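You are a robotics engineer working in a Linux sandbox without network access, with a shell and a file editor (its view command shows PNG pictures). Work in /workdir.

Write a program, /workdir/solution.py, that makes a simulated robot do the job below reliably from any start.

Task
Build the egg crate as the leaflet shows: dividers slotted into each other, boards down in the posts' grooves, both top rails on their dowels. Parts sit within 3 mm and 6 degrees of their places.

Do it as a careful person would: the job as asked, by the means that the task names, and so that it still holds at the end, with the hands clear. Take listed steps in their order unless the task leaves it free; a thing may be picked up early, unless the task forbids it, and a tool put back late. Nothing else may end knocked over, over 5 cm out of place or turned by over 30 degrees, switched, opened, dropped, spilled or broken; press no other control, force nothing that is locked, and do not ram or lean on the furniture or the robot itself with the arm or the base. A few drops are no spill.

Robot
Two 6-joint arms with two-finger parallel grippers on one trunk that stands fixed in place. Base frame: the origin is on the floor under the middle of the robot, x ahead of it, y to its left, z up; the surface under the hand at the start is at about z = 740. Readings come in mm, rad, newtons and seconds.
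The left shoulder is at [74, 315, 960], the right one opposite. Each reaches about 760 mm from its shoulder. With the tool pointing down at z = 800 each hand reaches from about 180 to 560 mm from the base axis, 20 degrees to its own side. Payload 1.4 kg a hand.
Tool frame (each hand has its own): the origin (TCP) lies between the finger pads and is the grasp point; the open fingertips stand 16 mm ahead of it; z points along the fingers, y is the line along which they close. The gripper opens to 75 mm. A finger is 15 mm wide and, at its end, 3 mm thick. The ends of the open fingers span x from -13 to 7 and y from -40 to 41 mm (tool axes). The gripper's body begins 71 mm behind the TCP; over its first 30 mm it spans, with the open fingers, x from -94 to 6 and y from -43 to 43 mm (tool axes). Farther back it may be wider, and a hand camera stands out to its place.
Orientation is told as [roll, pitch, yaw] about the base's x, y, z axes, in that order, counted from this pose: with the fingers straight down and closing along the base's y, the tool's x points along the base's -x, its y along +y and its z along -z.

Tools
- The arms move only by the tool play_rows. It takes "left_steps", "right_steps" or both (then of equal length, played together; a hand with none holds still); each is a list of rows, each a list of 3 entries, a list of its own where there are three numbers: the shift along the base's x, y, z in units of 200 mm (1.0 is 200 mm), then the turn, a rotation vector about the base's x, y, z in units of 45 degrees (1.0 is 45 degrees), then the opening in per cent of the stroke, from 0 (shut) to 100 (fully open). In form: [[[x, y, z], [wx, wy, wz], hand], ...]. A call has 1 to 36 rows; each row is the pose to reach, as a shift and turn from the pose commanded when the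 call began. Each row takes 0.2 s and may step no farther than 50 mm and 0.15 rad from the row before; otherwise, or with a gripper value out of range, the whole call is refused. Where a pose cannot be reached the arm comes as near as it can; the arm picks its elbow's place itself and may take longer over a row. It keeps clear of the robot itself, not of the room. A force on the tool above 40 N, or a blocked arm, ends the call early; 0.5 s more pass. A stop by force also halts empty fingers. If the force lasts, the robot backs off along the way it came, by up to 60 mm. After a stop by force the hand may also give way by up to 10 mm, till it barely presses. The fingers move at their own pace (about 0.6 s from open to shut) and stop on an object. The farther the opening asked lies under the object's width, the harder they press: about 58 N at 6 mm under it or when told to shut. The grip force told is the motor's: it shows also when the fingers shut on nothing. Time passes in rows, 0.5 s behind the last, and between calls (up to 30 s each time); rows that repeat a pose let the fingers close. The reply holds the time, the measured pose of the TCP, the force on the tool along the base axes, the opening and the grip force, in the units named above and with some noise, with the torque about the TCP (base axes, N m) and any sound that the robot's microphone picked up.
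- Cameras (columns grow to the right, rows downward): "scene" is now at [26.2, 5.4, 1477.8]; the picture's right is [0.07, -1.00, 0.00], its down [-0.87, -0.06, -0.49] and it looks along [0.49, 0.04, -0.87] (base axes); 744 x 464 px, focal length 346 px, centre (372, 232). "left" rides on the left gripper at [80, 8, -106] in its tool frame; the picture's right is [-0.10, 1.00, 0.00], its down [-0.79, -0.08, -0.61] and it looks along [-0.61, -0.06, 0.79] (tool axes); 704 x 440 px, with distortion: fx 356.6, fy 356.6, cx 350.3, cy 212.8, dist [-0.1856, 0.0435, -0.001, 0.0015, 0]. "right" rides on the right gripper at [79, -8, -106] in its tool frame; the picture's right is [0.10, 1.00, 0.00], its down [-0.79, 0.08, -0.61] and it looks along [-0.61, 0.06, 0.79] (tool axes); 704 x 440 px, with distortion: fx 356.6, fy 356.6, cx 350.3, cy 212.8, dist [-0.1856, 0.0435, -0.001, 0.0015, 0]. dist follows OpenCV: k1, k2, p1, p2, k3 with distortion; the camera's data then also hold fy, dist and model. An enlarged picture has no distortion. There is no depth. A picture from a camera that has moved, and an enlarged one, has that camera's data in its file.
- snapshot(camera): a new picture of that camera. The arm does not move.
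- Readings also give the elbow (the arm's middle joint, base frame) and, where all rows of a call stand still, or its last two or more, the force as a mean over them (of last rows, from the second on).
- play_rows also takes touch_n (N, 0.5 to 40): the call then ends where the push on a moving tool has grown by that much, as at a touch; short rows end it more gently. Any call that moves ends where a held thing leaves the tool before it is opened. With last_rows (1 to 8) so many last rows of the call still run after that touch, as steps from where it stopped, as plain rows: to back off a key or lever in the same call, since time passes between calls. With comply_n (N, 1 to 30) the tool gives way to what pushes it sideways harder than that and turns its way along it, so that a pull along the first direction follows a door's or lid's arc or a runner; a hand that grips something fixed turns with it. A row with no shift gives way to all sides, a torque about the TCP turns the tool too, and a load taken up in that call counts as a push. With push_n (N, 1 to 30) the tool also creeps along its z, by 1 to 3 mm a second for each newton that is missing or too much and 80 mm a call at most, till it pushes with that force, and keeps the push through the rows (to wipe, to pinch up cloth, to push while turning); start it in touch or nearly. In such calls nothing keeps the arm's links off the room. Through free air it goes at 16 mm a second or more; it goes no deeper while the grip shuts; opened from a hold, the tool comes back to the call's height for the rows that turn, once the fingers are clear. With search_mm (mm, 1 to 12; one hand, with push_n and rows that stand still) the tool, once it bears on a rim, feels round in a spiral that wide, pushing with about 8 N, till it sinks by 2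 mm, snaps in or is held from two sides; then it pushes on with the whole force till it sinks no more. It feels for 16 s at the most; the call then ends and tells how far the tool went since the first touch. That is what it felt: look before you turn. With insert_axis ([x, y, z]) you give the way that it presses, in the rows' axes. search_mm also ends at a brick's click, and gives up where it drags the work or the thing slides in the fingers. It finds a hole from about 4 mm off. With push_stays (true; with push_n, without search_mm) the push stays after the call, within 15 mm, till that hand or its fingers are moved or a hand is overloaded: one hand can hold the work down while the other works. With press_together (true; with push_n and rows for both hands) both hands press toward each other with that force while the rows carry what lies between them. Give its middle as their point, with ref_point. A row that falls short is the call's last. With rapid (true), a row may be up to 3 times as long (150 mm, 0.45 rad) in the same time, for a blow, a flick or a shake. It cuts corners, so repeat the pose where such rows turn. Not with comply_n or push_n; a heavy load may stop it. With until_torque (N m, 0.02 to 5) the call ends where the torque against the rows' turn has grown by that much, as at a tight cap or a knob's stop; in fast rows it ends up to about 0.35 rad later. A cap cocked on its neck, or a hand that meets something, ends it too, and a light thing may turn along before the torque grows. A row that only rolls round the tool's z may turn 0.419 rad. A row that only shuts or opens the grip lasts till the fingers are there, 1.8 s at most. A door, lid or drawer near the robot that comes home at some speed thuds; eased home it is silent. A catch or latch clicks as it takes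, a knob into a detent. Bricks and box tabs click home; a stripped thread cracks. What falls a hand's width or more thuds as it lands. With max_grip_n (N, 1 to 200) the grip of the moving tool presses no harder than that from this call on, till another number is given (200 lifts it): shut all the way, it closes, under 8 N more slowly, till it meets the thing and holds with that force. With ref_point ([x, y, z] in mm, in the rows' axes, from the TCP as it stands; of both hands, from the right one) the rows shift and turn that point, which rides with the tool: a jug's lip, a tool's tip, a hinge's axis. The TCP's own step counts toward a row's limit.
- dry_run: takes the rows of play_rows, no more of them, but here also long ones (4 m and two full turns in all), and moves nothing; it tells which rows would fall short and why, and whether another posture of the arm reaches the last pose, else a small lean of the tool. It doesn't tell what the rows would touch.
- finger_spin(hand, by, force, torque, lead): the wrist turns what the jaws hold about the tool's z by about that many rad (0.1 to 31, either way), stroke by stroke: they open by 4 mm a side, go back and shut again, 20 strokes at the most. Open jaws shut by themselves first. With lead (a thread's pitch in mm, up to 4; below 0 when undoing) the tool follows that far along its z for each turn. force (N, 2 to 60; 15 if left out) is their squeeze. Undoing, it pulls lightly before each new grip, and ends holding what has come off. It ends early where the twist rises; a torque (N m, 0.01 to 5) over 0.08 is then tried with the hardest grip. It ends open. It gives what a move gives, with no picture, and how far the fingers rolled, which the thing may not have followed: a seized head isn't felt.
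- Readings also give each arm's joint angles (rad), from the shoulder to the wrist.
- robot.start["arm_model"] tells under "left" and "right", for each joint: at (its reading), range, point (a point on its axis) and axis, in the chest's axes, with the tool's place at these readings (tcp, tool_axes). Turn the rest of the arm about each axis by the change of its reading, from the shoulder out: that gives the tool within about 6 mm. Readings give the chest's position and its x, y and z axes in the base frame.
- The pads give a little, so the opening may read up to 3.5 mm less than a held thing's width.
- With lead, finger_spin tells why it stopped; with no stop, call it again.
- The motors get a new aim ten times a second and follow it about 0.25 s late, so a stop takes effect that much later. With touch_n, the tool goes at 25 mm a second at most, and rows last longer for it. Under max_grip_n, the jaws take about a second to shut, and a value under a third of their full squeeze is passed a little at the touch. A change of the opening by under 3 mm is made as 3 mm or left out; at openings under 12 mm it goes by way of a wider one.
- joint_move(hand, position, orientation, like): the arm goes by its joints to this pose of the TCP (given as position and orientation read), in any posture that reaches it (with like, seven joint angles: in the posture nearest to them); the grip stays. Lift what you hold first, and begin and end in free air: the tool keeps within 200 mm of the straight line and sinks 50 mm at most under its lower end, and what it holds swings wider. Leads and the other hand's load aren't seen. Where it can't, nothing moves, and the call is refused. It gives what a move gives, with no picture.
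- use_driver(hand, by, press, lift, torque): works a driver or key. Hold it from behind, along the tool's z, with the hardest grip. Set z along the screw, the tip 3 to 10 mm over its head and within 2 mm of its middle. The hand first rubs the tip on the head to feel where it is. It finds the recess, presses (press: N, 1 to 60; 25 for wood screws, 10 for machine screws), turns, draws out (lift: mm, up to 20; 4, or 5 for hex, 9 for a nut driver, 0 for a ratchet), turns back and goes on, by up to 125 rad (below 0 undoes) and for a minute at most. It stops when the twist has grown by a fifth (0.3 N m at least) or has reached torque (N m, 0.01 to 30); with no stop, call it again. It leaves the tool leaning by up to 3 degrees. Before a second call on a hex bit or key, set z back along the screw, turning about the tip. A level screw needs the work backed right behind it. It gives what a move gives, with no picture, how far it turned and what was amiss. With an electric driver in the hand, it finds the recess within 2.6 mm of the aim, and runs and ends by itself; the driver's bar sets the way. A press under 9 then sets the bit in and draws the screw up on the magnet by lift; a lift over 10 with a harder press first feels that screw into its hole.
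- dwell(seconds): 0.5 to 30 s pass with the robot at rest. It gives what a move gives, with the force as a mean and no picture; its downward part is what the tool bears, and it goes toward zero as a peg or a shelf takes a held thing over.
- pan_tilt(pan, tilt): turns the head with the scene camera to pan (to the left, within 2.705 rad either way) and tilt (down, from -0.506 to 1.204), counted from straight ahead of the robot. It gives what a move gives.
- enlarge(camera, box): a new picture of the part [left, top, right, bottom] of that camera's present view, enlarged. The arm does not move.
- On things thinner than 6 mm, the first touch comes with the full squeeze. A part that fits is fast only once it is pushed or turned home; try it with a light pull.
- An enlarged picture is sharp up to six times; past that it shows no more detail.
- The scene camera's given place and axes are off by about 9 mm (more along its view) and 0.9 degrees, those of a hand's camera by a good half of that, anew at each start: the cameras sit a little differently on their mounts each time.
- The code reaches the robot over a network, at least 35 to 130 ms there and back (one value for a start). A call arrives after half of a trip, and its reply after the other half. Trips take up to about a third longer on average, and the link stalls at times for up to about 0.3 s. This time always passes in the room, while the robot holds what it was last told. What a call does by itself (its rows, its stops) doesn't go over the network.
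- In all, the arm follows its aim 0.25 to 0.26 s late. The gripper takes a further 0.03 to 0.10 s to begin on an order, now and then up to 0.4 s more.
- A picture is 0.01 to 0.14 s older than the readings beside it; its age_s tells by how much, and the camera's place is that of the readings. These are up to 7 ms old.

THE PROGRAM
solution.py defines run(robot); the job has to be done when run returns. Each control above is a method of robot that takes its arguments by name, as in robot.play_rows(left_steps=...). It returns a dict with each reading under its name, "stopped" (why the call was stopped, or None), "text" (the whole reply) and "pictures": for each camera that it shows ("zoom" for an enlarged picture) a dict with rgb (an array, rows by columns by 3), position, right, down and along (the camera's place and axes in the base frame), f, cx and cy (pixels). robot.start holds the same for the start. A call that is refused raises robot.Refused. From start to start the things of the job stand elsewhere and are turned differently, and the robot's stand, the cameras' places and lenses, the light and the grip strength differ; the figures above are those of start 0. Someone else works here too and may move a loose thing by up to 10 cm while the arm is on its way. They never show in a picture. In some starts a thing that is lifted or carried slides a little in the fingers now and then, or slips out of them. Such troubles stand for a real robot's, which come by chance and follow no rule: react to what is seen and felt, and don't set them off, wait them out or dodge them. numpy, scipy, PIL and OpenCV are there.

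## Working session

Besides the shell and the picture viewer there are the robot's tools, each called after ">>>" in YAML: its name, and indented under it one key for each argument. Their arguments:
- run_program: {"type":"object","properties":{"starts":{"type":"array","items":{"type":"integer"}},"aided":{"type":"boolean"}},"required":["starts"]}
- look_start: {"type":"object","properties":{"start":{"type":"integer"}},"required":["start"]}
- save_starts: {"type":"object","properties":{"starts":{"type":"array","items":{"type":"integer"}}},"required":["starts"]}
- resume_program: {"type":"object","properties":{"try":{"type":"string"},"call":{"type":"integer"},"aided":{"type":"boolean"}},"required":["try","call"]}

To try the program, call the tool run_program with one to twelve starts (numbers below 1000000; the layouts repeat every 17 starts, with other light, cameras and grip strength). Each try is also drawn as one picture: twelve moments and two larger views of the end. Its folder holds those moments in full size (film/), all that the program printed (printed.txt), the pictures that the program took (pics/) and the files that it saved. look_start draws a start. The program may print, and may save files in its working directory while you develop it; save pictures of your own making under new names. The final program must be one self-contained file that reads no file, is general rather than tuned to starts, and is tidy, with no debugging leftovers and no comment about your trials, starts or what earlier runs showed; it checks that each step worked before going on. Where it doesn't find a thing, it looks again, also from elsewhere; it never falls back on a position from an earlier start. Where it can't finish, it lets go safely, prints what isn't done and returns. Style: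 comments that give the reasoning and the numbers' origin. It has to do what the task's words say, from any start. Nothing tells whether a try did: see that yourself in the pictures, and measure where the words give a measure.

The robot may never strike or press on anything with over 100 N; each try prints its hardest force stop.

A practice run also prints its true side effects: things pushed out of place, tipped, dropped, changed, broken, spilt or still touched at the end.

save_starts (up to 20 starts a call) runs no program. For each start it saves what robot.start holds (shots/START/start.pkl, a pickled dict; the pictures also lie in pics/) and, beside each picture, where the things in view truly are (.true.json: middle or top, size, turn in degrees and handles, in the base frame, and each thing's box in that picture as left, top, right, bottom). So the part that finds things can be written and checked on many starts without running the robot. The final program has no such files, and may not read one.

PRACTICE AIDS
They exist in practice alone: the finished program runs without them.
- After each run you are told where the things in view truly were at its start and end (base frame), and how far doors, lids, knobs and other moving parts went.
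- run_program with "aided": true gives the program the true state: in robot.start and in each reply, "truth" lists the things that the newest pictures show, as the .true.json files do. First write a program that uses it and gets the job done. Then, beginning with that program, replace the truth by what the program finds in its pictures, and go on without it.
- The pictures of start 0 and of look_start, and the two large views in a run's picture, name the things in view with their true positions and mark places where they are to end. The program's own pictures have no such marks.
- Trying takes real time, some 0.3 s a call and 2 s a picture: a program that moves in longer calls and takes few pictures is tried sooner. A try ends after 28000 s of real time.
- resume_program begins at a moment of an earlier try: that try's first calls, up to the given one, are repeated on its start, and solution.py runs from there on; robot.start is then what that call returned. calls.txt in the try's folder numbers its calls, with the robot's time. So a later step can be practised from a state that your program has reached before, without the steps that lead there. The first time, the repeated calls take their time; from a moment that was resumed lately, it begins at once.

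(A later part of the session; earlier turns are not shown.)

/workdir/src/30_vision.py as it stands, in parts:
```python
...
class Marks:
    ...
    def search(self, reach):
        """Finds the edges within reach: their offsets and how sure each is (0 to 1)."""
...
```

```bash
cd /workdir; f() { sed -n "$2,$3p" runs/030_start$1/log.txt | sed 's/look#\([0-9]*\).*AT/#\1 AT/; s/  */ /g' | grep -v "settle" | cut -c1-130; }; echo 88; f 88 470 625; cat src/20_parts.py | sed -n 1,110p
```

```text
88
 961 1039.1 posts [-0.5 -0.2 -0.3 0.2] 
 969 1046.0 #167 AT[-1.5 0.3 76.7 0.3 0.8 0.2]
 969 1046.0 posts [-0.6 -0.1 -0.4 0.2] 
 970 1048.2 swing [8.7] [-0.4 11.5 1.4 0.3 -0.1 0.2]
 970 1048.2 lowered [-0.9 -1.7] -> [-2.5 0.4 -1.4 0.3 0.2 0.1]
 973 1048.2 #168 AT[-5.1 0.3 67.2 0.3 2.2 0.2]
 973 1048.2 posts [-2.7 -0.1 -0.4 0.2] 
 973 1048.2 lowered [-5.7 -8.5] -> [-5.1 0.3 -7.2 0.3 0.8 0.1]
 989 1065.1 #169 AT[1.7 -0.1 71.9 0.1 0.8 0.3]
 989 1065.1 posts [-0.5 -0.1 -0.4 0.5] 
 989 1065.1 lowered [-9.9 -7.9] -> [4.0 -0.3 -8.8 0.1 -0.6 0.1]
1005 1082.3 seek moved post [-0.4 0.3 0.4 0.3 -5.1 -0.4]
1005 1082.3 #170 AT[-9.9 0.2 71.0 -0.1 2.5 0.3]
1005 1082.3 posts [-7.0 -0.1 -0.3 0.4] WEDGED
1009 1084.9 #171 AT[-3.3 0.2 69.9 -0.1 1.3 0.3]
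1009 1084.9 posts [-1.2 -0.1 -0.5 0.3] 
1009 1084.9 lowered [-4.5 -4.2] -> [-4.9 0.1 -4.5 -0.1 -0.1 0.2]
1014 1088.8 #172 AT[1.6 0.2 69.6 -0.0 0.9 -0.0]
1014 1088.8 posts [-0.5 -0.1 0.7 0.3] 
1015 1091.1 swing [7.9] [0.3 8.8 3.5 -0.3 0.0 0.3]
1015 1091.1 lowered [-0.5 -1.2] -> [-3.5 0.3 -1.0 0.0 0.2 -0.2]
1018 1091.1 #173 AT[-2.5 0.3 61.5 0.0 2.1 -0.1]
1018 1091.1 posts [-1.8 -0.0 -0.3 0.2] 
1033 1106.4 #174 AT[-0.1 -1.5 62.3 0.1 -0.1 0.0]
1033 1106.4 posts [-0.5 -1.6 -0.5 -1.4] 
1034 1108.7 swing [8.5] [-0.4 11.9 0.2 -0.0 -0.9 1.3]
1034 1108.7 lowered [0.8 -2.9] -> [-2.7 -0.5 -1.0 0.1 1.1 -0.1]
1037 1108.7 #175 AT[-3.2 -1.3 53.2 0.1 1.1 0.0]
1037 1108.7 posts [-3.2 -1.5 -0.5 -1.4] 
1048 1127.2 lowered [55.0 51.3] -> [-3.1 -0.0 11.2 0.2 -0.0 -0.1]
1052 1128.4 seek moved post [0.1 -1.0 -0.1 1.3 1.8 1.5]
1052 1128.4 seek moved post [-0.5 -0.0 1.5 -0.0 -6.9 1.7]
1052 1128.4 #176 AT[-3.1 -0.4 11.3 0.2 -0.0 -0.2]
1052 1128.4 posts [-10.1 -0.3 3.8 3.4] WEDGED
1052 1128.4 RETREAT
1062 1143.7 seek moved post [0.2 -0.1 0.8 -0.0 -0.4 0.2]
1062 1143.7 #177 AT[-7.3 -0.4 89.4 0.3 0.9 -0.2]
1065 1149.8 thread q [-46.5 28.8 -10.0 57.2 -2.2 0.3]
1068 1149.8 seek moved post [0.2 -0.0 0.5 -0.1 -0.4 0.3]
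1068 1149.8 #178 AT[-8.5 -0.5 99.0 0.2 0.8 -0.2]
1068 1149.8 posts [-7.6 -0.2 0.3 -0.1] WEDGED
1069 1153.0 lowered [10.8 6.2] -> [-4.1 -0.4 -3.6 0.2 0.8 -0.2]
1085 1169.0 #179 AT[-3.6 -1.3 84.3 0.1 -0.2 -0.1]
1085 1169.0 posts [-7.1 -0.1 0.3 -0.1] WEDGED
1092 1174.8 seek moved post [0.2 -0.0 0.5 -0.0 -0.4 0.3]
1092 1174.8 #180 AT[-3.3 0.2 86.3 0.1 -0.5 0.1]
1092 1174.8 posts [-7.6 -0.2 0.4 -0.1] WEDGED
1093 1177.0 swing [8.6] [-0.3 11.3 0.6 0.2 -0.2 0.9]
1093 1177.0 lowered [0.5 -2.0] -> [-1.8 0.3 -0.7 0.1 0.7 0.1]
1096 1177.0 #181 AT[-6.0 0.1 77.4 0.2 0.7 0.1]
1096 1177.0 posts [-7.1 -0.1 0.4 -0.1] WEDGED
1096 1177.0 lowered [-4.3 -2.3] -> [-5.3 0.3 -3.4 0.2 -0.6 0.1]
1106 1187.0 #182 AT[-3.5 -0.7 78.1 0.1 0.6 0.1]
1106 1187.0 posts [-7.0 -0.2 0.4 -0.0] WEDGED
1121 1202.3 #183 AT[-0.0 0.4 76.5 0.1 0.9 0.1]
1121 1202.3 posts [-6.6 -0.1 0.3 -0.0] WEDGED
1122 1204.4 swing [8.4] [-0.0 12.6 0.4 0.2 0.7 -0.6]
1122 1204.4 lowered [-1.3 -2.3] -> [-1.3 0.7 -1.8 0.1 0.3 0.2]
1125 1204.4 #184 AT[-3.2 0.4 66.9 0.1 2.2 0.1]
1125 1204.4 posts [-6.5 -0.0 0.2 -0.1] WEDGED
1135 1213.7 #185 AT[-3.5 -0.8 70.8 0.1 1.4 -0.1]
1135 1213.7 posts [-1.2 0.1 -0.1 -0.4] 
1135 1213.7 lowered [-3.4 -3.5] -> [-5.0 -0.6 -3.6 0.1 0.0 0.1]
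1142 1220.0 #186 AT[1.1 -0.4 69.6 0.3 1.2 -0.2]
1142 1220.0 posts [-0.4 0.1 0.6 -0.3] 
1143 1222.0 swing [7.9] [-0.6 8.9 -0.3 0.4 0.2 -0.6]
1143 1222.0 lowered [1.3 0.4] -> [-2.2 -0.5 0.7 0.3 0.3 -0.1]
1146 1222.0 #187 AT[-1.1 -0.3 62.9 0.3 2.2 -0.2]
1146 1222.0 posts [-0.4 0.1 -0.1 -0.9] 
1161 1237.5 #188 AT[-0.0 -1.1 62.2 0.1 -0.4 -0.4]
1161 1237.5 posts [-0.4 -0.5 -0.1 -1.8] 
1162 1239.7 swing [8.3] [0.1 0.5 8.2 -0.7 -1.1 0.1]
1163 1240.9 swing [2.4] [-0.6 0.5 2.7 -0.4 0.7 -0.6]
1163 1240.9 lowered [2.7 0.4] -> [-6.4 -0.4 1.5 0.1 0.7 -0.1]
1166 1240.9 seek moved post [-0.2 0.0 0.7 0.1 -5.4 -0.0]
1166 1240.9 #189 AT[-6.8 -1.1 55.9 0.1 0.7 -0.4]
1166 1240.9 posts [-7.3 -0.4 -0.3 -0.2] WEDGED
1166 1240.9 RETREAT
1173 1249.5 #190 AT[-12.1 -1.2 90.7 0.1 1.7 -0.4]
1176 1255.5 thread q [-46.6 28.8 -9.5 56.9 -2.3 0.3]
1179 1255.5 #191 AT[-9.6 -1.4 96.6 0.1 0.9 -0.3]
1179 1255.5 posts [-6.6 -0.6 -0.2 -0.3] WEDGED
1180 1258.5 lowered [8.7 3.5] -> [-5.2 -1.2 -3.4 0.1 1.0 -0.4]
1196 1274.6 #192 AT[-4.0 -0.3 85.0 -0.0 -1.0 0.1]
1196 1274.6 posts [-6.6 -0.5 -0.2 -0.3] WEDGED
1203 1280.7 #193 AT[-8.7 -0.6 81.9 -0.0 -0.4 0.1]
1203 1280.7 posts [-6.7 -0.5 -0.3 -0.3] WEDGED
1203 1280.7 lowered [-8.2 -8.9] -> [-5.8 -0.1 -8.5 -0.0 0.2 -0.0]
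1213 1290.8 #194 AT[-3.1 0.3 86.2 -0.0 -0.9 0.2]
1213 1290.8 posts [-6.6 -0.5 -0.2 -0.3] WEDGED
1214 1293.0 swing [8.4] [0.3 12.2 1.1 0.4 -0.1 0.3]
1214 1293.0 lowered [-1.0 -2.7] -> [-2.5 0.9 -1.8 0.0 0.5 0.1]
1217 1293.0 #195 AT[-6.2 0.3 77.3 -0.0 0.3 0.2]
1217 1293.0 posts [-6.6 -0.5 -0.2 -0.3] WEDGED
1217 1293.0 lowered [-5.3 -1.6] -> [-5.0 0.7 -3.5 0.0 -1.1 0.1]
1226 1302.0 #196 AT[-1.6 -0.7 75.9 -0.1 1.4 0.2]
1226 1302.0 posts [-6.6 -0.5 -0.2 -0.2] WEDGED
1227 1304.2 swing [7.7] [-0.2 6.4 1.6 -1.2 0.0 -0.2]
1227 1304.2 lowered [2.1 1.4] -> [-1.1 -0.4 1.7 -0.1 0.2 0.1]
1230 1304.2 #197 AT[-3.5 -0.8 70.5 -0.1 2.2 0.2]
1230 1304.2 posts [-6.6 -0.5 -0.2 -0.3] WEDGED
1242 1316.2 #198 AT[-4.2 -0.3 70.1 0.1 1.7 -0.0]
1242 1316.2 posts [-1.9 -0.1 -0.3 -0.2] 
1246 1318.4 #199 AT[0.7 -0.4 70.0 0.1 0.8 -0.0]
1246 1318.4 posts [-0.5 -0.1 -0.3 -0.3] 
1259 1331.5 #200 AT[6.3 -0.4 71.2 0.1 0.0 -0.2]
1259 1331.5 posts [-0.6 -0.1 4.0 0.5] WEDGED
1259 1331.5 lowered [-11.8 -7.3] -> [4.3 -0.5 -9.5 0.1 -1.3 -0.3]
1273 1346.4 #201 AT[1.8 0.5 76.6 0.1 1.4 0.2]
1273 1346.4 posts [-0.5 -0.2 -0.1 0.3] 
1280 1352.3 #202 AT[-1.7 -0.1 76.2 0.0 1.8 0.1]
1280 1352.3 posts [-0.6 -0.1 -0.0 0.3] 
1281 1354.5 swing [8.0] [-0.2 9.3 1.4 -0.9 0.1 -0.2]
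1281 1354.5 lowered [1.4 -1.5] -> [-2.0 -0.3 -0.1 0.1 0.9 -0.0]
1284 1354.5 #203 AT[-4.1 -0.2 68.8 0.1 2.8 0.1]
1284 1354.5 posts [-1.6 -0.1 -0.0 -0.2] 
1289 1358.0 #204 AT[1.5 -0.5 70.2 0.1 1.8 -0.0]
1289 1358.0 posts [-0.6 -0.1 0.6 0.0] 
1290 1360.1 swing [8.6] [-0.4 8.1 4.0 -1.8 0.1 -0.4]
1290 1360.1 lowered [1.6 -1.5] -> [-2.9 -0.4 -0.0 0.1 0.9 -0.1]
1293 1360.1 #205 AT[-2.0 -0.4 62.3 0.1 2.8 -0.0]
1293 1360.1 posts [-1.0 -0.1 -0.2 -0.7] 
1308 1375.6 #206 AT[-3.4 0.1 59.2 0.1 0.6 -0.0]
1308 1375.6 posts [-3.0 -0.0 -0.1 -0.3] 
1315 1381.5 #207 AT[0.7 0.0 62.6 0.1 -0.6 -0.0]
1315 1381.5 posts [-0.4 -0.1 0.1 -0.4] 
1316 1383.7 swing [8.9] [-0.2 13.1 -1.2 1.2 0.8 -0.7]
1316 1383.7 lowered [0.1 -2.3] -> [-2.2 0.5 -1.1 0.1 0.7 0.1]
1319 1383.7 #208 AT[-2.5 0.0 53.1 0.1 0.7 -0.1]
1319 1383.7 posts [-2.3 -0.0 -0.2 -0.3] 
1322 1390.7 lowered [54.3 52.0] -> [-1.0 0.2 0.7 0.1 -0.2 -0.1]
# ----------------------------------------------------------------------------
# The kit. All sizes were measured in enlarged pictures; the order and the places are the leaflet's.
# Boards, dividers and rails have their origin in the middle of the lower edge, x along, z up.
# ----------------------------------------------------------------------------
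TABLE = 740.0
FLOOR_TOP = TABLE + 18
POST_X, POST_Y, POST_HEIGHT, TENON, DOWEL = 105.0, 79.0, 70.0, 14.0, 13.0
CLIP_X, CLIP_Y, CLIP_HEIGHT = 78.0, 26.0, 10.0
SLOT_X, SLOT_DEPTH, DIVIDER_HEIGHT, BOARD_HEIGHT = 52.0, 26.0, 50.0, 68.0
SLOT_END = DIVIDER_HEIGHT - SLOT_DEPTH
SIGNS = [(1, 1), (-1, 1), (-1, -1), (1, -1)]


def floor_shape():
    """Origin in the middle of the top face; four sockets and four pairs of chamfered clips."""
    shape = Shape().block((-125, -99, -18), (125, 99, 0), rims=(1,))
    cheek = np.array([(2.4, 0), (7, 0), (7, CLIP_HEIGHT), (3.9, CLIP_HEIGHT), (2.4, 7)])
    for a, b in SIGNS:
        shape.prism(square(a * POST_X, b * POST_Y, 7.4), 2, -15, 0, hole=True, rims=(1,), sides=False)
        x, y = a * CLIP_X, b * CLIP_Y
        for c in (-1, 1):
            shape.prism(cheek * (c, 1) + (y, 0), 0, x - 12, x + 12)
            shape.solid((x - 12, y + c * 2.4, 0), (x + 12, y + c * 7, 7))
            shape.solid((x - 12, y + c * 3.9, 0), (x + 12, y + c * 7, CLIP_HEIGHT))
    return shape


def divider_shape(half, slots, open_up):
    """The slots are 4.8 wide, with mouths chamfered by 1.5 over 3.5."""
    def level(below_mouth):
        return DIVIDER_HEIGHT - below_mouth if open_up else below_mouth

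    notch = [(-3.9, 0), (-2.4, 3.5), (-2.4, SLOT_DEPTH), (2.4, SLOT_DEPTH), (2.4, 3.5), (3.9, 0)]
    outline = [(half, DIVIDER_HEIGHT), (-half, DIVIDER_HEIGHT), (-half, 0)]
    outline += [(x + dx, depth) for x in slots for dx, depth in notch] + [(half, 0)]
    shape = Shape().prism([(x, level(depth)) for x, depth in outline], 1, -2, 2)
    shape.solid((-half, -2, level(DIVIDER_HEIGHT)), (half, 2, level(SLOT_DEPTH)))
    teeth = [-half] + [x + dx for x in slots for dx in (-2.4, 2.4)] + [half]
    for a, b in zip(teeth[::2], teeth[1::2]):
        shape.solid((a, -2, 0), (b, 2, DIVIDER_HEIGHT))
    return shape


def post_shape():
    """Origin in the middle of the shoulder; the grooves, 6 deep, are in the +x and +y faces."""
    def section(g):
        return [(-12, -12), (12, -12), (12, -g), (6, -g), (6, g), (12, g),
                (12, 12), (g, 12), (g, 6), (-g, 6), (-g, 12), (-12, 12)]

    top = POST_HEIGHT
    shape = Shape().prism(section(3.4), 2, 0, top - 3, rims=(0,))
    shape.prism(section(4.6), 2, 0, top, rims=(1,), sides=False)
    for lo, hi in [((-12, -12), (6, 6)), ((-12, -12), (12, -3.4)), ((-12, -12), (-3.4, 12)), ((3.4, 3.4), (12, 12))]:
        shape.solid((*lo, 0), (*hi, top))
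    shape.prism(circle(0, 0, 4.5, 24), 2, top, top + DOWEL - 1.4, smooth=True, rims=())
    shape.prism(circle(0, 0, 3.1), 2, top, top + DOWEL, rims=(1,), sides=False)
    shape.solid((-3.6, -3.6, top), (3.6, 3.6, top + DOWEL - 1))
    shape.prism(square(0, 0, 7), 2, 3 - TENON, 0, rims=())
    return shape.solid((-7, -7, -TENON), (7, 7, 0))


def rail_shape():
    shape = Shape().block((-94, -12, 0), (94, 12, 14))
    for y in (-POST_Y, POST_Y):
        shape.prism(circle(y, 0, 4.9), 2, 0, 14, hole=True, sides=False)
    return shape


SQUARE_TURNS = Rotation.create_group("O").as_matrix().round()  # the 24 ways in which a box can lie


class Kind:
    """A kind of part: its shape, its colour, its main box and its places on the floor."""

    def __init__(self, name, shape, colour, length, thickness, height, places):
        self.name, self.shape, self.colour, self.places = name, shape, colour, places
        self.size, self.stock = np.array([length, thickness, height], float), []
        self.middle = pose(EZ * height / 2)

    def alike(self):
        """The poses in which the main box fills the same room."""
        return [self.middle @ pose(R=R) @ inv(self.middle) for R in SQUARE_TURNS
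                if np.allclose(np.abs(R) @ self.size, self.size)]


def board_shape(length):
    return Shape().block((-length / 2, -3, 0), (length / 2, 3, BOARD_HEIGHT))


QUARTER = np.pi / 2
FLOOR = Kind("floor", floor_shape(), "pale", 250, 198, 0, [])
LONG = Kind("long divider", divider_shape(100, (-SLOT_X, 0, SLOT_X), True), "wood", 200, 4, DIVIDER_HEIGHT,
            [flat(0, y, 0) for y in (-CLIP_Y, CLIP_Y)])
CROSS = Kind("cross divider", divider_shape(74, (-CLIP_Y, CLIP_Y), False), "wood", 148, 4, DIVIDER_HEIGHT,
             [flat(x, 0, 0, QUARTER) for x in (0, -SLOT_X, SLOT_X)])
# Each post turns its grooves towards its two neighbours.
POST = Kind("post", post_shape(), "brown", 24, 24, POST_HEIGHT,
            [flat(a * POST_X, b * POST_Y, 0, (i + 2) * QUARTER) for i, (a, b) in enumerate(SIGNS)])
SIDE = Kind("side board", board_shape(197), "red", 197, 6, BOARD_HEIGHT, [flat(0, y, 0) for y in (-POST_Y, POST_Y)])
END = Kind("end board", board_shape(145), "red", 145, 6, BOARD_HEIGHT,
           [flat(x, 0, 0, QUARTER) for x in (-POST_X, POST_X)])
RAIL = Kind("top rail", rail_shape(), "orange", 188, 24, 14,
            [flat(x, 0, POST_HEIGHT, QUARTER) for x in (-POST_X, POST_X)])
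LEAFLET = [LONG, CROSS, POST, SIDE, END, RAIL]


class Thing(Frame):
    """A part or a rack. A part rides on its rack, on the hand that holds it or on the floor."""

    def __init__(self, kind, local, parent=None):
```

```bash
cd /workdir; cat > dev/t41.py <<'E'
import re,glob,sys,numpy as np
for d in sorted(glob.glob('/workdir/runs/%s_start*'%sys.argv[1])):
    on=False; out=''
    for l in open(d+'/log.txt'):
        if re.search(r'insert (side|end) board',l): on=True; out+='\n  '+l.split()[3]+':'; n=0
        elif 'let_go' in l or 'recover' in l:
            if on: out+=' (%d looks)'%n
            on=False
        elif on and 'AT[' in l:
            n+=1; a=np.array(re.search(r'AT\[([^\]]*)',l)[1].split(),float)
            if a[2]<65: out+=' %.0f:%+.1f'%(a[2],a[0])
        elif on and 'RETREAT' in l: out+=' RETREAT'
    print(d[-8:],out)
E
python3 dev/t41.py 030
```

```text
start100 
  side: 63:+0.4 62:+1.3 56:-1.0 0:-0.7 (13 looks)
  side: 60:-1.1 64:+2.4 53:+0.8 0:-0.8 (17 looks)
  end: 56:+2.5 63:+1.1 63:+0.1 56:+1.0 0:+0.8 (16 looks)
  end: 62:+2.3 62:-1.5 55:+1.3 1:+2.2 (12 looks)
start101 
  side: 64:+1.8 62:-0.7 56:+1.3 0:+1.2 (8 looks)
  side: 61:+3.9 62:-0.3 53:+2.9 1:+1.0 (14 looks)
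  end: 63:+0.8 62:-1.7 51:+1.3 0:-0.2 (11 looks)
  end: 61:+3.0 63:-0.6 55:+1.8 0:-0.2 (11 looks)
_start83 
  side: 64:+0.1 63:+1.6 56:-1.1 63:+0.6 54:-1.2 0:-0.6 (13 looks)
  side: 62:+0.5 64:+1.5 63:+1.2 56:-0.5 63:+0.7 55:-1.5 0:-0.8 (13 looks)
  end: 63:+2.1 62:-0.1 56:+1.3 0:-0.9 (15 looks)
  end: 63:+1.5 62:-1.2 54:+1.7 1:+1.4 (17 looks)
_start84 
  side: 59:+4.1 64:-0.3 62:-0.8 57:+0.9 1:+1.0 (14 looks)
  side: 62:+3.2 62:+0.0 63:-1.3 54:+1.3 1:-0.5 (15 looks)
  end: 62:+3.4 63:+0.6 62:-0.5 55:+1.5 1:-0.4 (15 looks)
  end: 60:+3.3 63:-0.6 56:+1.2 0:-0.0 (17 looks)
_start85 
  side: 60:+2.5 63:-0.8 61:-0.5 54:+1.7 0:-0.0 (12 looks)
  side: 56:+6.2 RETREAT 60:+3.1 62:+0.5 RETREAT 63:+2.3 63:-0.4 54:+2.1 0:+1.2 (33 looks)
  end: 64:+0.1 62:+1.5 62:+1.4 55:-1.0 64:+2.2 53:-0.5 1:+0.7 (15 looks)
  end: 62:+0.8 62:-0.3 55:+1.5 0:+1.0 (10 looks)
_start86 
  side: 64:-1.4 RETREAT 59:+3.3 62:-0.5 RETREAT 60:+4.2 63:+0.3 54:+3.2 -1:+0.5 (60 looks)
  side: 63:-2.1 56:+0.3 -1:+1.9 (10 looks)
  end: 61:+2.8 63:-0.3 55:+2.1 1:+1.2 (16 looks)
  end: 62:-0.3 54:+1.2 0:+0.6 (10 looks)
_start87 
  side: 63:-0.6 64:+1.2 63:+2.2 56:+0.0 63:+1.6 56:-0.6 -0:-1.1 (13 looks)
  side: 64:+0.7 63:+1.6 63:+2.0 47:-2.6 0:-0.8 (12 looks)
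  end: 62:+0.1 62:+1.7 55:-0.3 1:-0.8 (13 looks)
  end: 62:+0.2 62:-0.0 54:-1.4 0:-1.6 (13 looks)
_start88 
  side: 62:+0.1 63:+1.6 55:-0.8 0:-1.2 (12 looks)
  side: 62:-2.5 62:-0.1 53:-3.2 11:-3.1 RETREAT 63:-1.1 62:-0.0 56:-6.8 RETREAT 62:-2.0 59:-3.4 63:+0.7 53:-2.5 0:-1.4 (46 looks)
  end: 64:+0.8 63:-0.3 62:+1.1 55:-0.9 1:-0.4 (16 looks)
  end: 60:-0.9 63:+1.4 63:+2.1 52:-1.1 1:-1.5 (16 looks)
_start89 
  side: 64:+0.2 64:+2.2 63:+2.8 53:-1.1 1:-1.0 (15 looks)
  side: 65:+0.4 61:+0.9 64:+4.5 62:+1.9 54:-0.8 0:-1.1 (14 looks)
  end: 63:+2.1 62:-0.2 54:+1.4 0:+0.4 (13 looks)
  end: 63:-1.4 54:+1.2 1:+1.4 (12 looks)
_start90 
  side: 63:+1.7 62:+0.9 63:-1.1 55:+0.9 1:+1.0 (17 looks)
  side: 63:-2.4 63:-1.9 55:+0.8 0:+1.1 (10 looks)
  end: 63:-2.2 62:-2.5 53:+2.5 0:-2.6 (12 looks)
  end: 63:+1.8 63:-0.6 55:+1.5 0:+0.2 (11 looks)
_start98 
  side: RETREAT 59:+3.4 63:-0.1 54:+2.7 0:-1.2 (22 looks)
  side: 58:+4.6 63:-0.9 54:+1.8 1:+1.4 (20 looks)
  end: 64:+2.0 62:+0.2 62:-0.6 56:+1.1 63:-1.1 54:+1.5 1:+0.9 (19 looks)
  end: 64:-0.2 63:+2.3 63:+3.1 50:-1.0 0:-1.0 (12 looks)
_start99 
  side: 64:-0.3 63:+1.4 53:-0.3 1:-0.4 (9 looks)
  side: 64:+1.1 63:+1.5 54:-1.3 0:-1.1 (12 looks)
  end: 56:+4.1 62:+0.2 55:+3.1 RETREAT 62:+3.0 62:+0.1 62:-0.4 56:+1.7 0:-0.5 (28 looks)
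  end: 62:+2.6 62:+0.5 62:+0.1 56:+1.8 1:+0.1 (19 looks)
```

```bash
cd /workdir; grep -n "pick top rail\|Changed\|RAISED\|STOPPED\|found\|locate\|recover\|lose" runs/030_start98/log.txt | cut -c1-200; 
```

```text
19:  25   51.3    pick top rail
38:  55   97.7    pick top rail
43:  61  111.0      look RAISED Changed the top rail is not where it was
44:  61  111.0  recover 
59:  73  123.5    lose top rail
63:  74  123.5   locate#1 3s top rail score 0.59 [474.9 -144.1 883.4] up [7.8 5.2 -3.4]
64:  75  123.5   locate#2 6s top rail score 0.63 [460.7 -195.2 856.1] up [8.0 5.6 -2.4]
66:  78  137.9   locate#3 6s top rail score 0.41 [371.6 -230.3 821.3] up [8.0 -2.1 5.6]
68:  79  147.1   locate#4 9s top rail score 0.27 [429.0 -241.2 848.5] up [-7.8 4.6 4.2]
69:  80  147.1   locate#5 8s top rail score 0.67 [366.9 -217.0 848.8] up [8.6 -2.7 -4.3]
71:  83  162.2   locate#6 12s top rail score 0.31 [412.2 -213.5 786.9] up [2.8 8.6 4.3]
73:  84  174.6   locate#7 16s top rail score 0.40 [410.6 -211.7 789.0] up [3.2 -8.4 -4.3]
74:  85  174.6   locate#8 6s top rail score 0.88 [416.2 -185.2 871.0] up [-7.9 5.4 2.7]
76:  88  194.1   locate#9 22s top rail score 0.54 [410.8 -226.3 792.4] up [-4.9 7.5 -4.4]
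79:  88  194.1  found top rail [410.3 -226.6 793.7] up [-4.9 -7.5 4.4] on None
278: 416  570.3     pick top rail
288: 437  599.0      grip RAISED Changed the top rail is not where it was
289: 437  599.0  recover 
302: 452  613.2    lose top rail
306: 453  613.2   locate#10 3s top rail score 0.80 [486.1 -201.8 876.3] up [7.6 -5.1 4.0]
307: 454  613.2   locate#11 6s top rail score 1.28 [482.3 -152.2 872.0] up [-7.9 5.5 2.6]
309: 457  627.4   locate#12 9s top rail score 0.52 [347.8 -72.2 836.4] up [6.7 3.5 -6.6]
312: 458  636.6   locate#13 11s top rail score 0.89 [488.3 -212.8 872.1] up [7.8 -5.4 3.2]
313: 459  636.6   locate#14 5s top rail score 1.26 [468.2 -146.8 891.5] up [-7.9 -5.6 -2.4]
315: 462  653.0   locate#15 12s top rail score 0.43 [498.2 -209.3 858.1] up [-7.9 -5.6 -2.4]
317: 463  666.8   locate#16 17s top rail score 0.89 [677.1 -171.7 757.6] up [-0.2 7.4 -6.7]
318: 464  666.8   locate#17 7s top rail score 1.39 [562.2 -208.9 865.2] up [7.4 -0.6 -6.7]
320: 467  686.2   locate#18 19s top rail score 1.15 [687.2 -173.2 754.1] up [0.5 -6.8 -7.3]
323: 468  702.9   locate#19 27s top rail score 1.56 [685.7 -172.7 755.8] up [0.5 -6.8 -7.4]
324: 469  702.9   locate#20 6s top rail score 1.37 [487.0 -212.6 873.9] up [7.8 5.4 -3.3]
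326: 472  725.9   locate#21 29s top rail score 1.55 [687.2 -173.4 754.0] up [0.4 -6.6 -7.5]
329: 472  725.9  found top rail [688.5 -174.0 752.3] up [0.4 6.7 7.4] on None
835:1532 1841.5   pick top rail
843:1548 1865.3    grip RAISED Changed the top rail is not where it was
844:1548 1865.3  recover 
856:1563 1884.0    lose top rail
860:1564 1884.0   locate#22 2s top rail score 0.62 [681.5 -175.1 753.2] up [-0.4 6.6 7.5]
861:1565 1884.0   locate#23 5s top rail score 1.40 [634.5 -175.5 802.2] up [5.3 -6.6 -5.3]
863:1568 1899.7   locate#24 4s top rail score 0.82 [684.5 -170.6 752.7] up [0.2 6.8 7.4]
865:1569 1909.8   locate#25 6s top rail score 1.34 [684.6 -170.8 752.6] up [0.2 6.7 7.4]
866:1570 1909.8   locate#26 4s top rail score 1.37 [598.0 -225.6 819.5] up [7.4 -6.7 0.1]
868:1573 1925.9   locate#27 8s top rail score 1.59 [685.4 -170.9 751.5] up [0.0 6.4 7.7]
870:1573 1925.9  found top rail [685.5 -170.9 751.5] up [-0.2 6.7 7.4] on None
892:1582 1944.0   pick top rail
897:1587 1953.8     look RAISED Changed the top rail is not where it was
898:1587 1953.8  recover 
909:1600 1970.8    lose top rail
913:1601 1970.8   locate#28 2s top rail score 0.61 [681.6 -175.0 753.2] up [-0.4 6.6 7.5]
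914:1602 1970.8   locate#29 4s top rail score 1.09 [682.6 -170.0 755.0] up [0.1 6.7 7.4]
916:1606 1988.3   locate#30 4s top rail score 0.89 [685.5 -171.5 751.1] up [0.2 6.8 7.4]
918:1608 2000.3   locate#31 6s top rail score 1.40 [683.0 -176.6 751.5] up [0.1 6.8 7.4]
919:1609 2000.3   locate#32 4s top rail score 1.09 [682.5 -170.1 755.1] up [0.1 6.6 7.5]
921:1613 2018.4   locate#33 8s top rail score 1.57 [685.6 -171.3 751.1] up [0.1 6.7 7.4]
923:1615 2034.0   locate#34 10s top rail score 2.06 [685.8 -171.5 750.9] up [0.1 6.7 7.4]
924:1616 2034.0   locate#35 4s top rail score 1.09 [685.9 -171.8 750.6] up [0.1 6.6 7.5]
926:1620 2056.1   locate#36 11s top rail score 2.29 [684.4 -170.6 752.7] up [0.1 6.7 7.4]
928:1622 2074.8   locate#37 12s top rail score 2.69 [684.5 -170.7 752.7] up [0.1 6.7 7.4]
929:1623 2074.8   locate#38 4s top rail score 1.10 [684.1 -170.6 753.2] up [0.1 6.7 7.4]
931:1627 2098.5   locate#39 15s top rail score 2.91 [684.4 -170.5 752.8] up [0.1 6.7 7.4]
933:1629 2119.9  find_fallen RAISED Halt the top rail could not be found
934:1629 2119.9  recover 
946:1639 2123.1   locate#40 2s top rail score 0.60 [681.3 -174.9 753.5] up [-0.4 6.5 7.5]
947:1640 2123.1   locate#41 4s top rail score 1.10 [678.5 -168.0 752.4] up [0.1 -7.4 6.7]
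949:1644 2139.7   locate#42 4s top rail score 0.70 [685.7 -171.2 751.4] up [0.1 6.7 7.5]
951:1646 2151.7   locate#43 6s top rail score 1.19 [684.7 -170.8 752.4] up [0.1 6.7 7.5]
952:1647 2151.7   locate#44 4s top rail score 1.08 [683.9 -170.6 753.3] up [0.1 6.7 7.4]
954:1651 2170.2   locate#45 8s top rail score 1.60 [685.7 -171.2 751.2] up [0.1 6.7 7.5]
956:1651 2170.2  found top rail [686.0 -171.3 751.1] up [0.0 7.0 7.1] on None
979:1660 2188.5   pick top rail
988:1673 2219.9     STOPPED play_rows right joints allow a turn about the tool's z of: [0.175, -1.047] stops so far: 1 stopped in row 26 (right hand): the arm was blocked (hand on something outside); 
995:1695 2243.4    grip RAISED Changed the top rail is not where it was
996:1695 2243.4  recover 
1007:1709 2263.6    lose top rail
1011:1710 2263.6   locate#46 2s top rail score 0.81 [678.5 -174.5 750.9] up [-0.1 6.4 7.7]
1012:1711 2263.6   locate#47 4s top rail score 1.57 [669.8 -167.5 754.4] up [0.5 7.4 -6.7]
1014:1715 2280.5   locate#48 4s top rail score 1.17 [675.3 -179.5 752.1] up [0.2 6.7 7.4]
1016:1717 2291.9   locate#49 6s top rail score 1.87 [674.7 -180.4 752.6] up [0.1 6.7 7.4]
1017:1718 2291.9   locate#50 4s top rail score 1.50 [669.4 -174.3 752.6] up [0.2 -7.4 6.7]
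1019:1722 2310.1   locate#51 8s top rail score 2.04 [678.2 -170.7 752.1] up [0.0 6.7 7.4]
1021:1724 2325.8   locate#52 9s top rail score 2.69 [678.6 -170.5 751.8] up [-0.0 6.8 7.4]
1022:1725 2325.8   locate#53 4s top rail score 1.52 [676.3 -169.8 754.4] up [0.5 6.7 7.4]
1024:1729 2347.7   locate#54 11s top rail score 2.90 [677.2 -170.2 753.5] up [-0.2 6.6 7.5]
1026:1731 2366.8   locate#55 13s top rail score 3.59 [674.6 -176.3 754.1] up [-0.2 6.8 7.4]
1027:1732 2366.8   locate#56 4s top rail score 1.52 [677.6 -176.5 750.8] up [-0.0 6.6 7.5]
1029:1732 2366.8  found top rail [684.2 -172.9 747.0] up [0.0 0.0 10.0] on None
1050:1741 2394.8   pick top rail
1080:1800 2457.1   pick top rail
```

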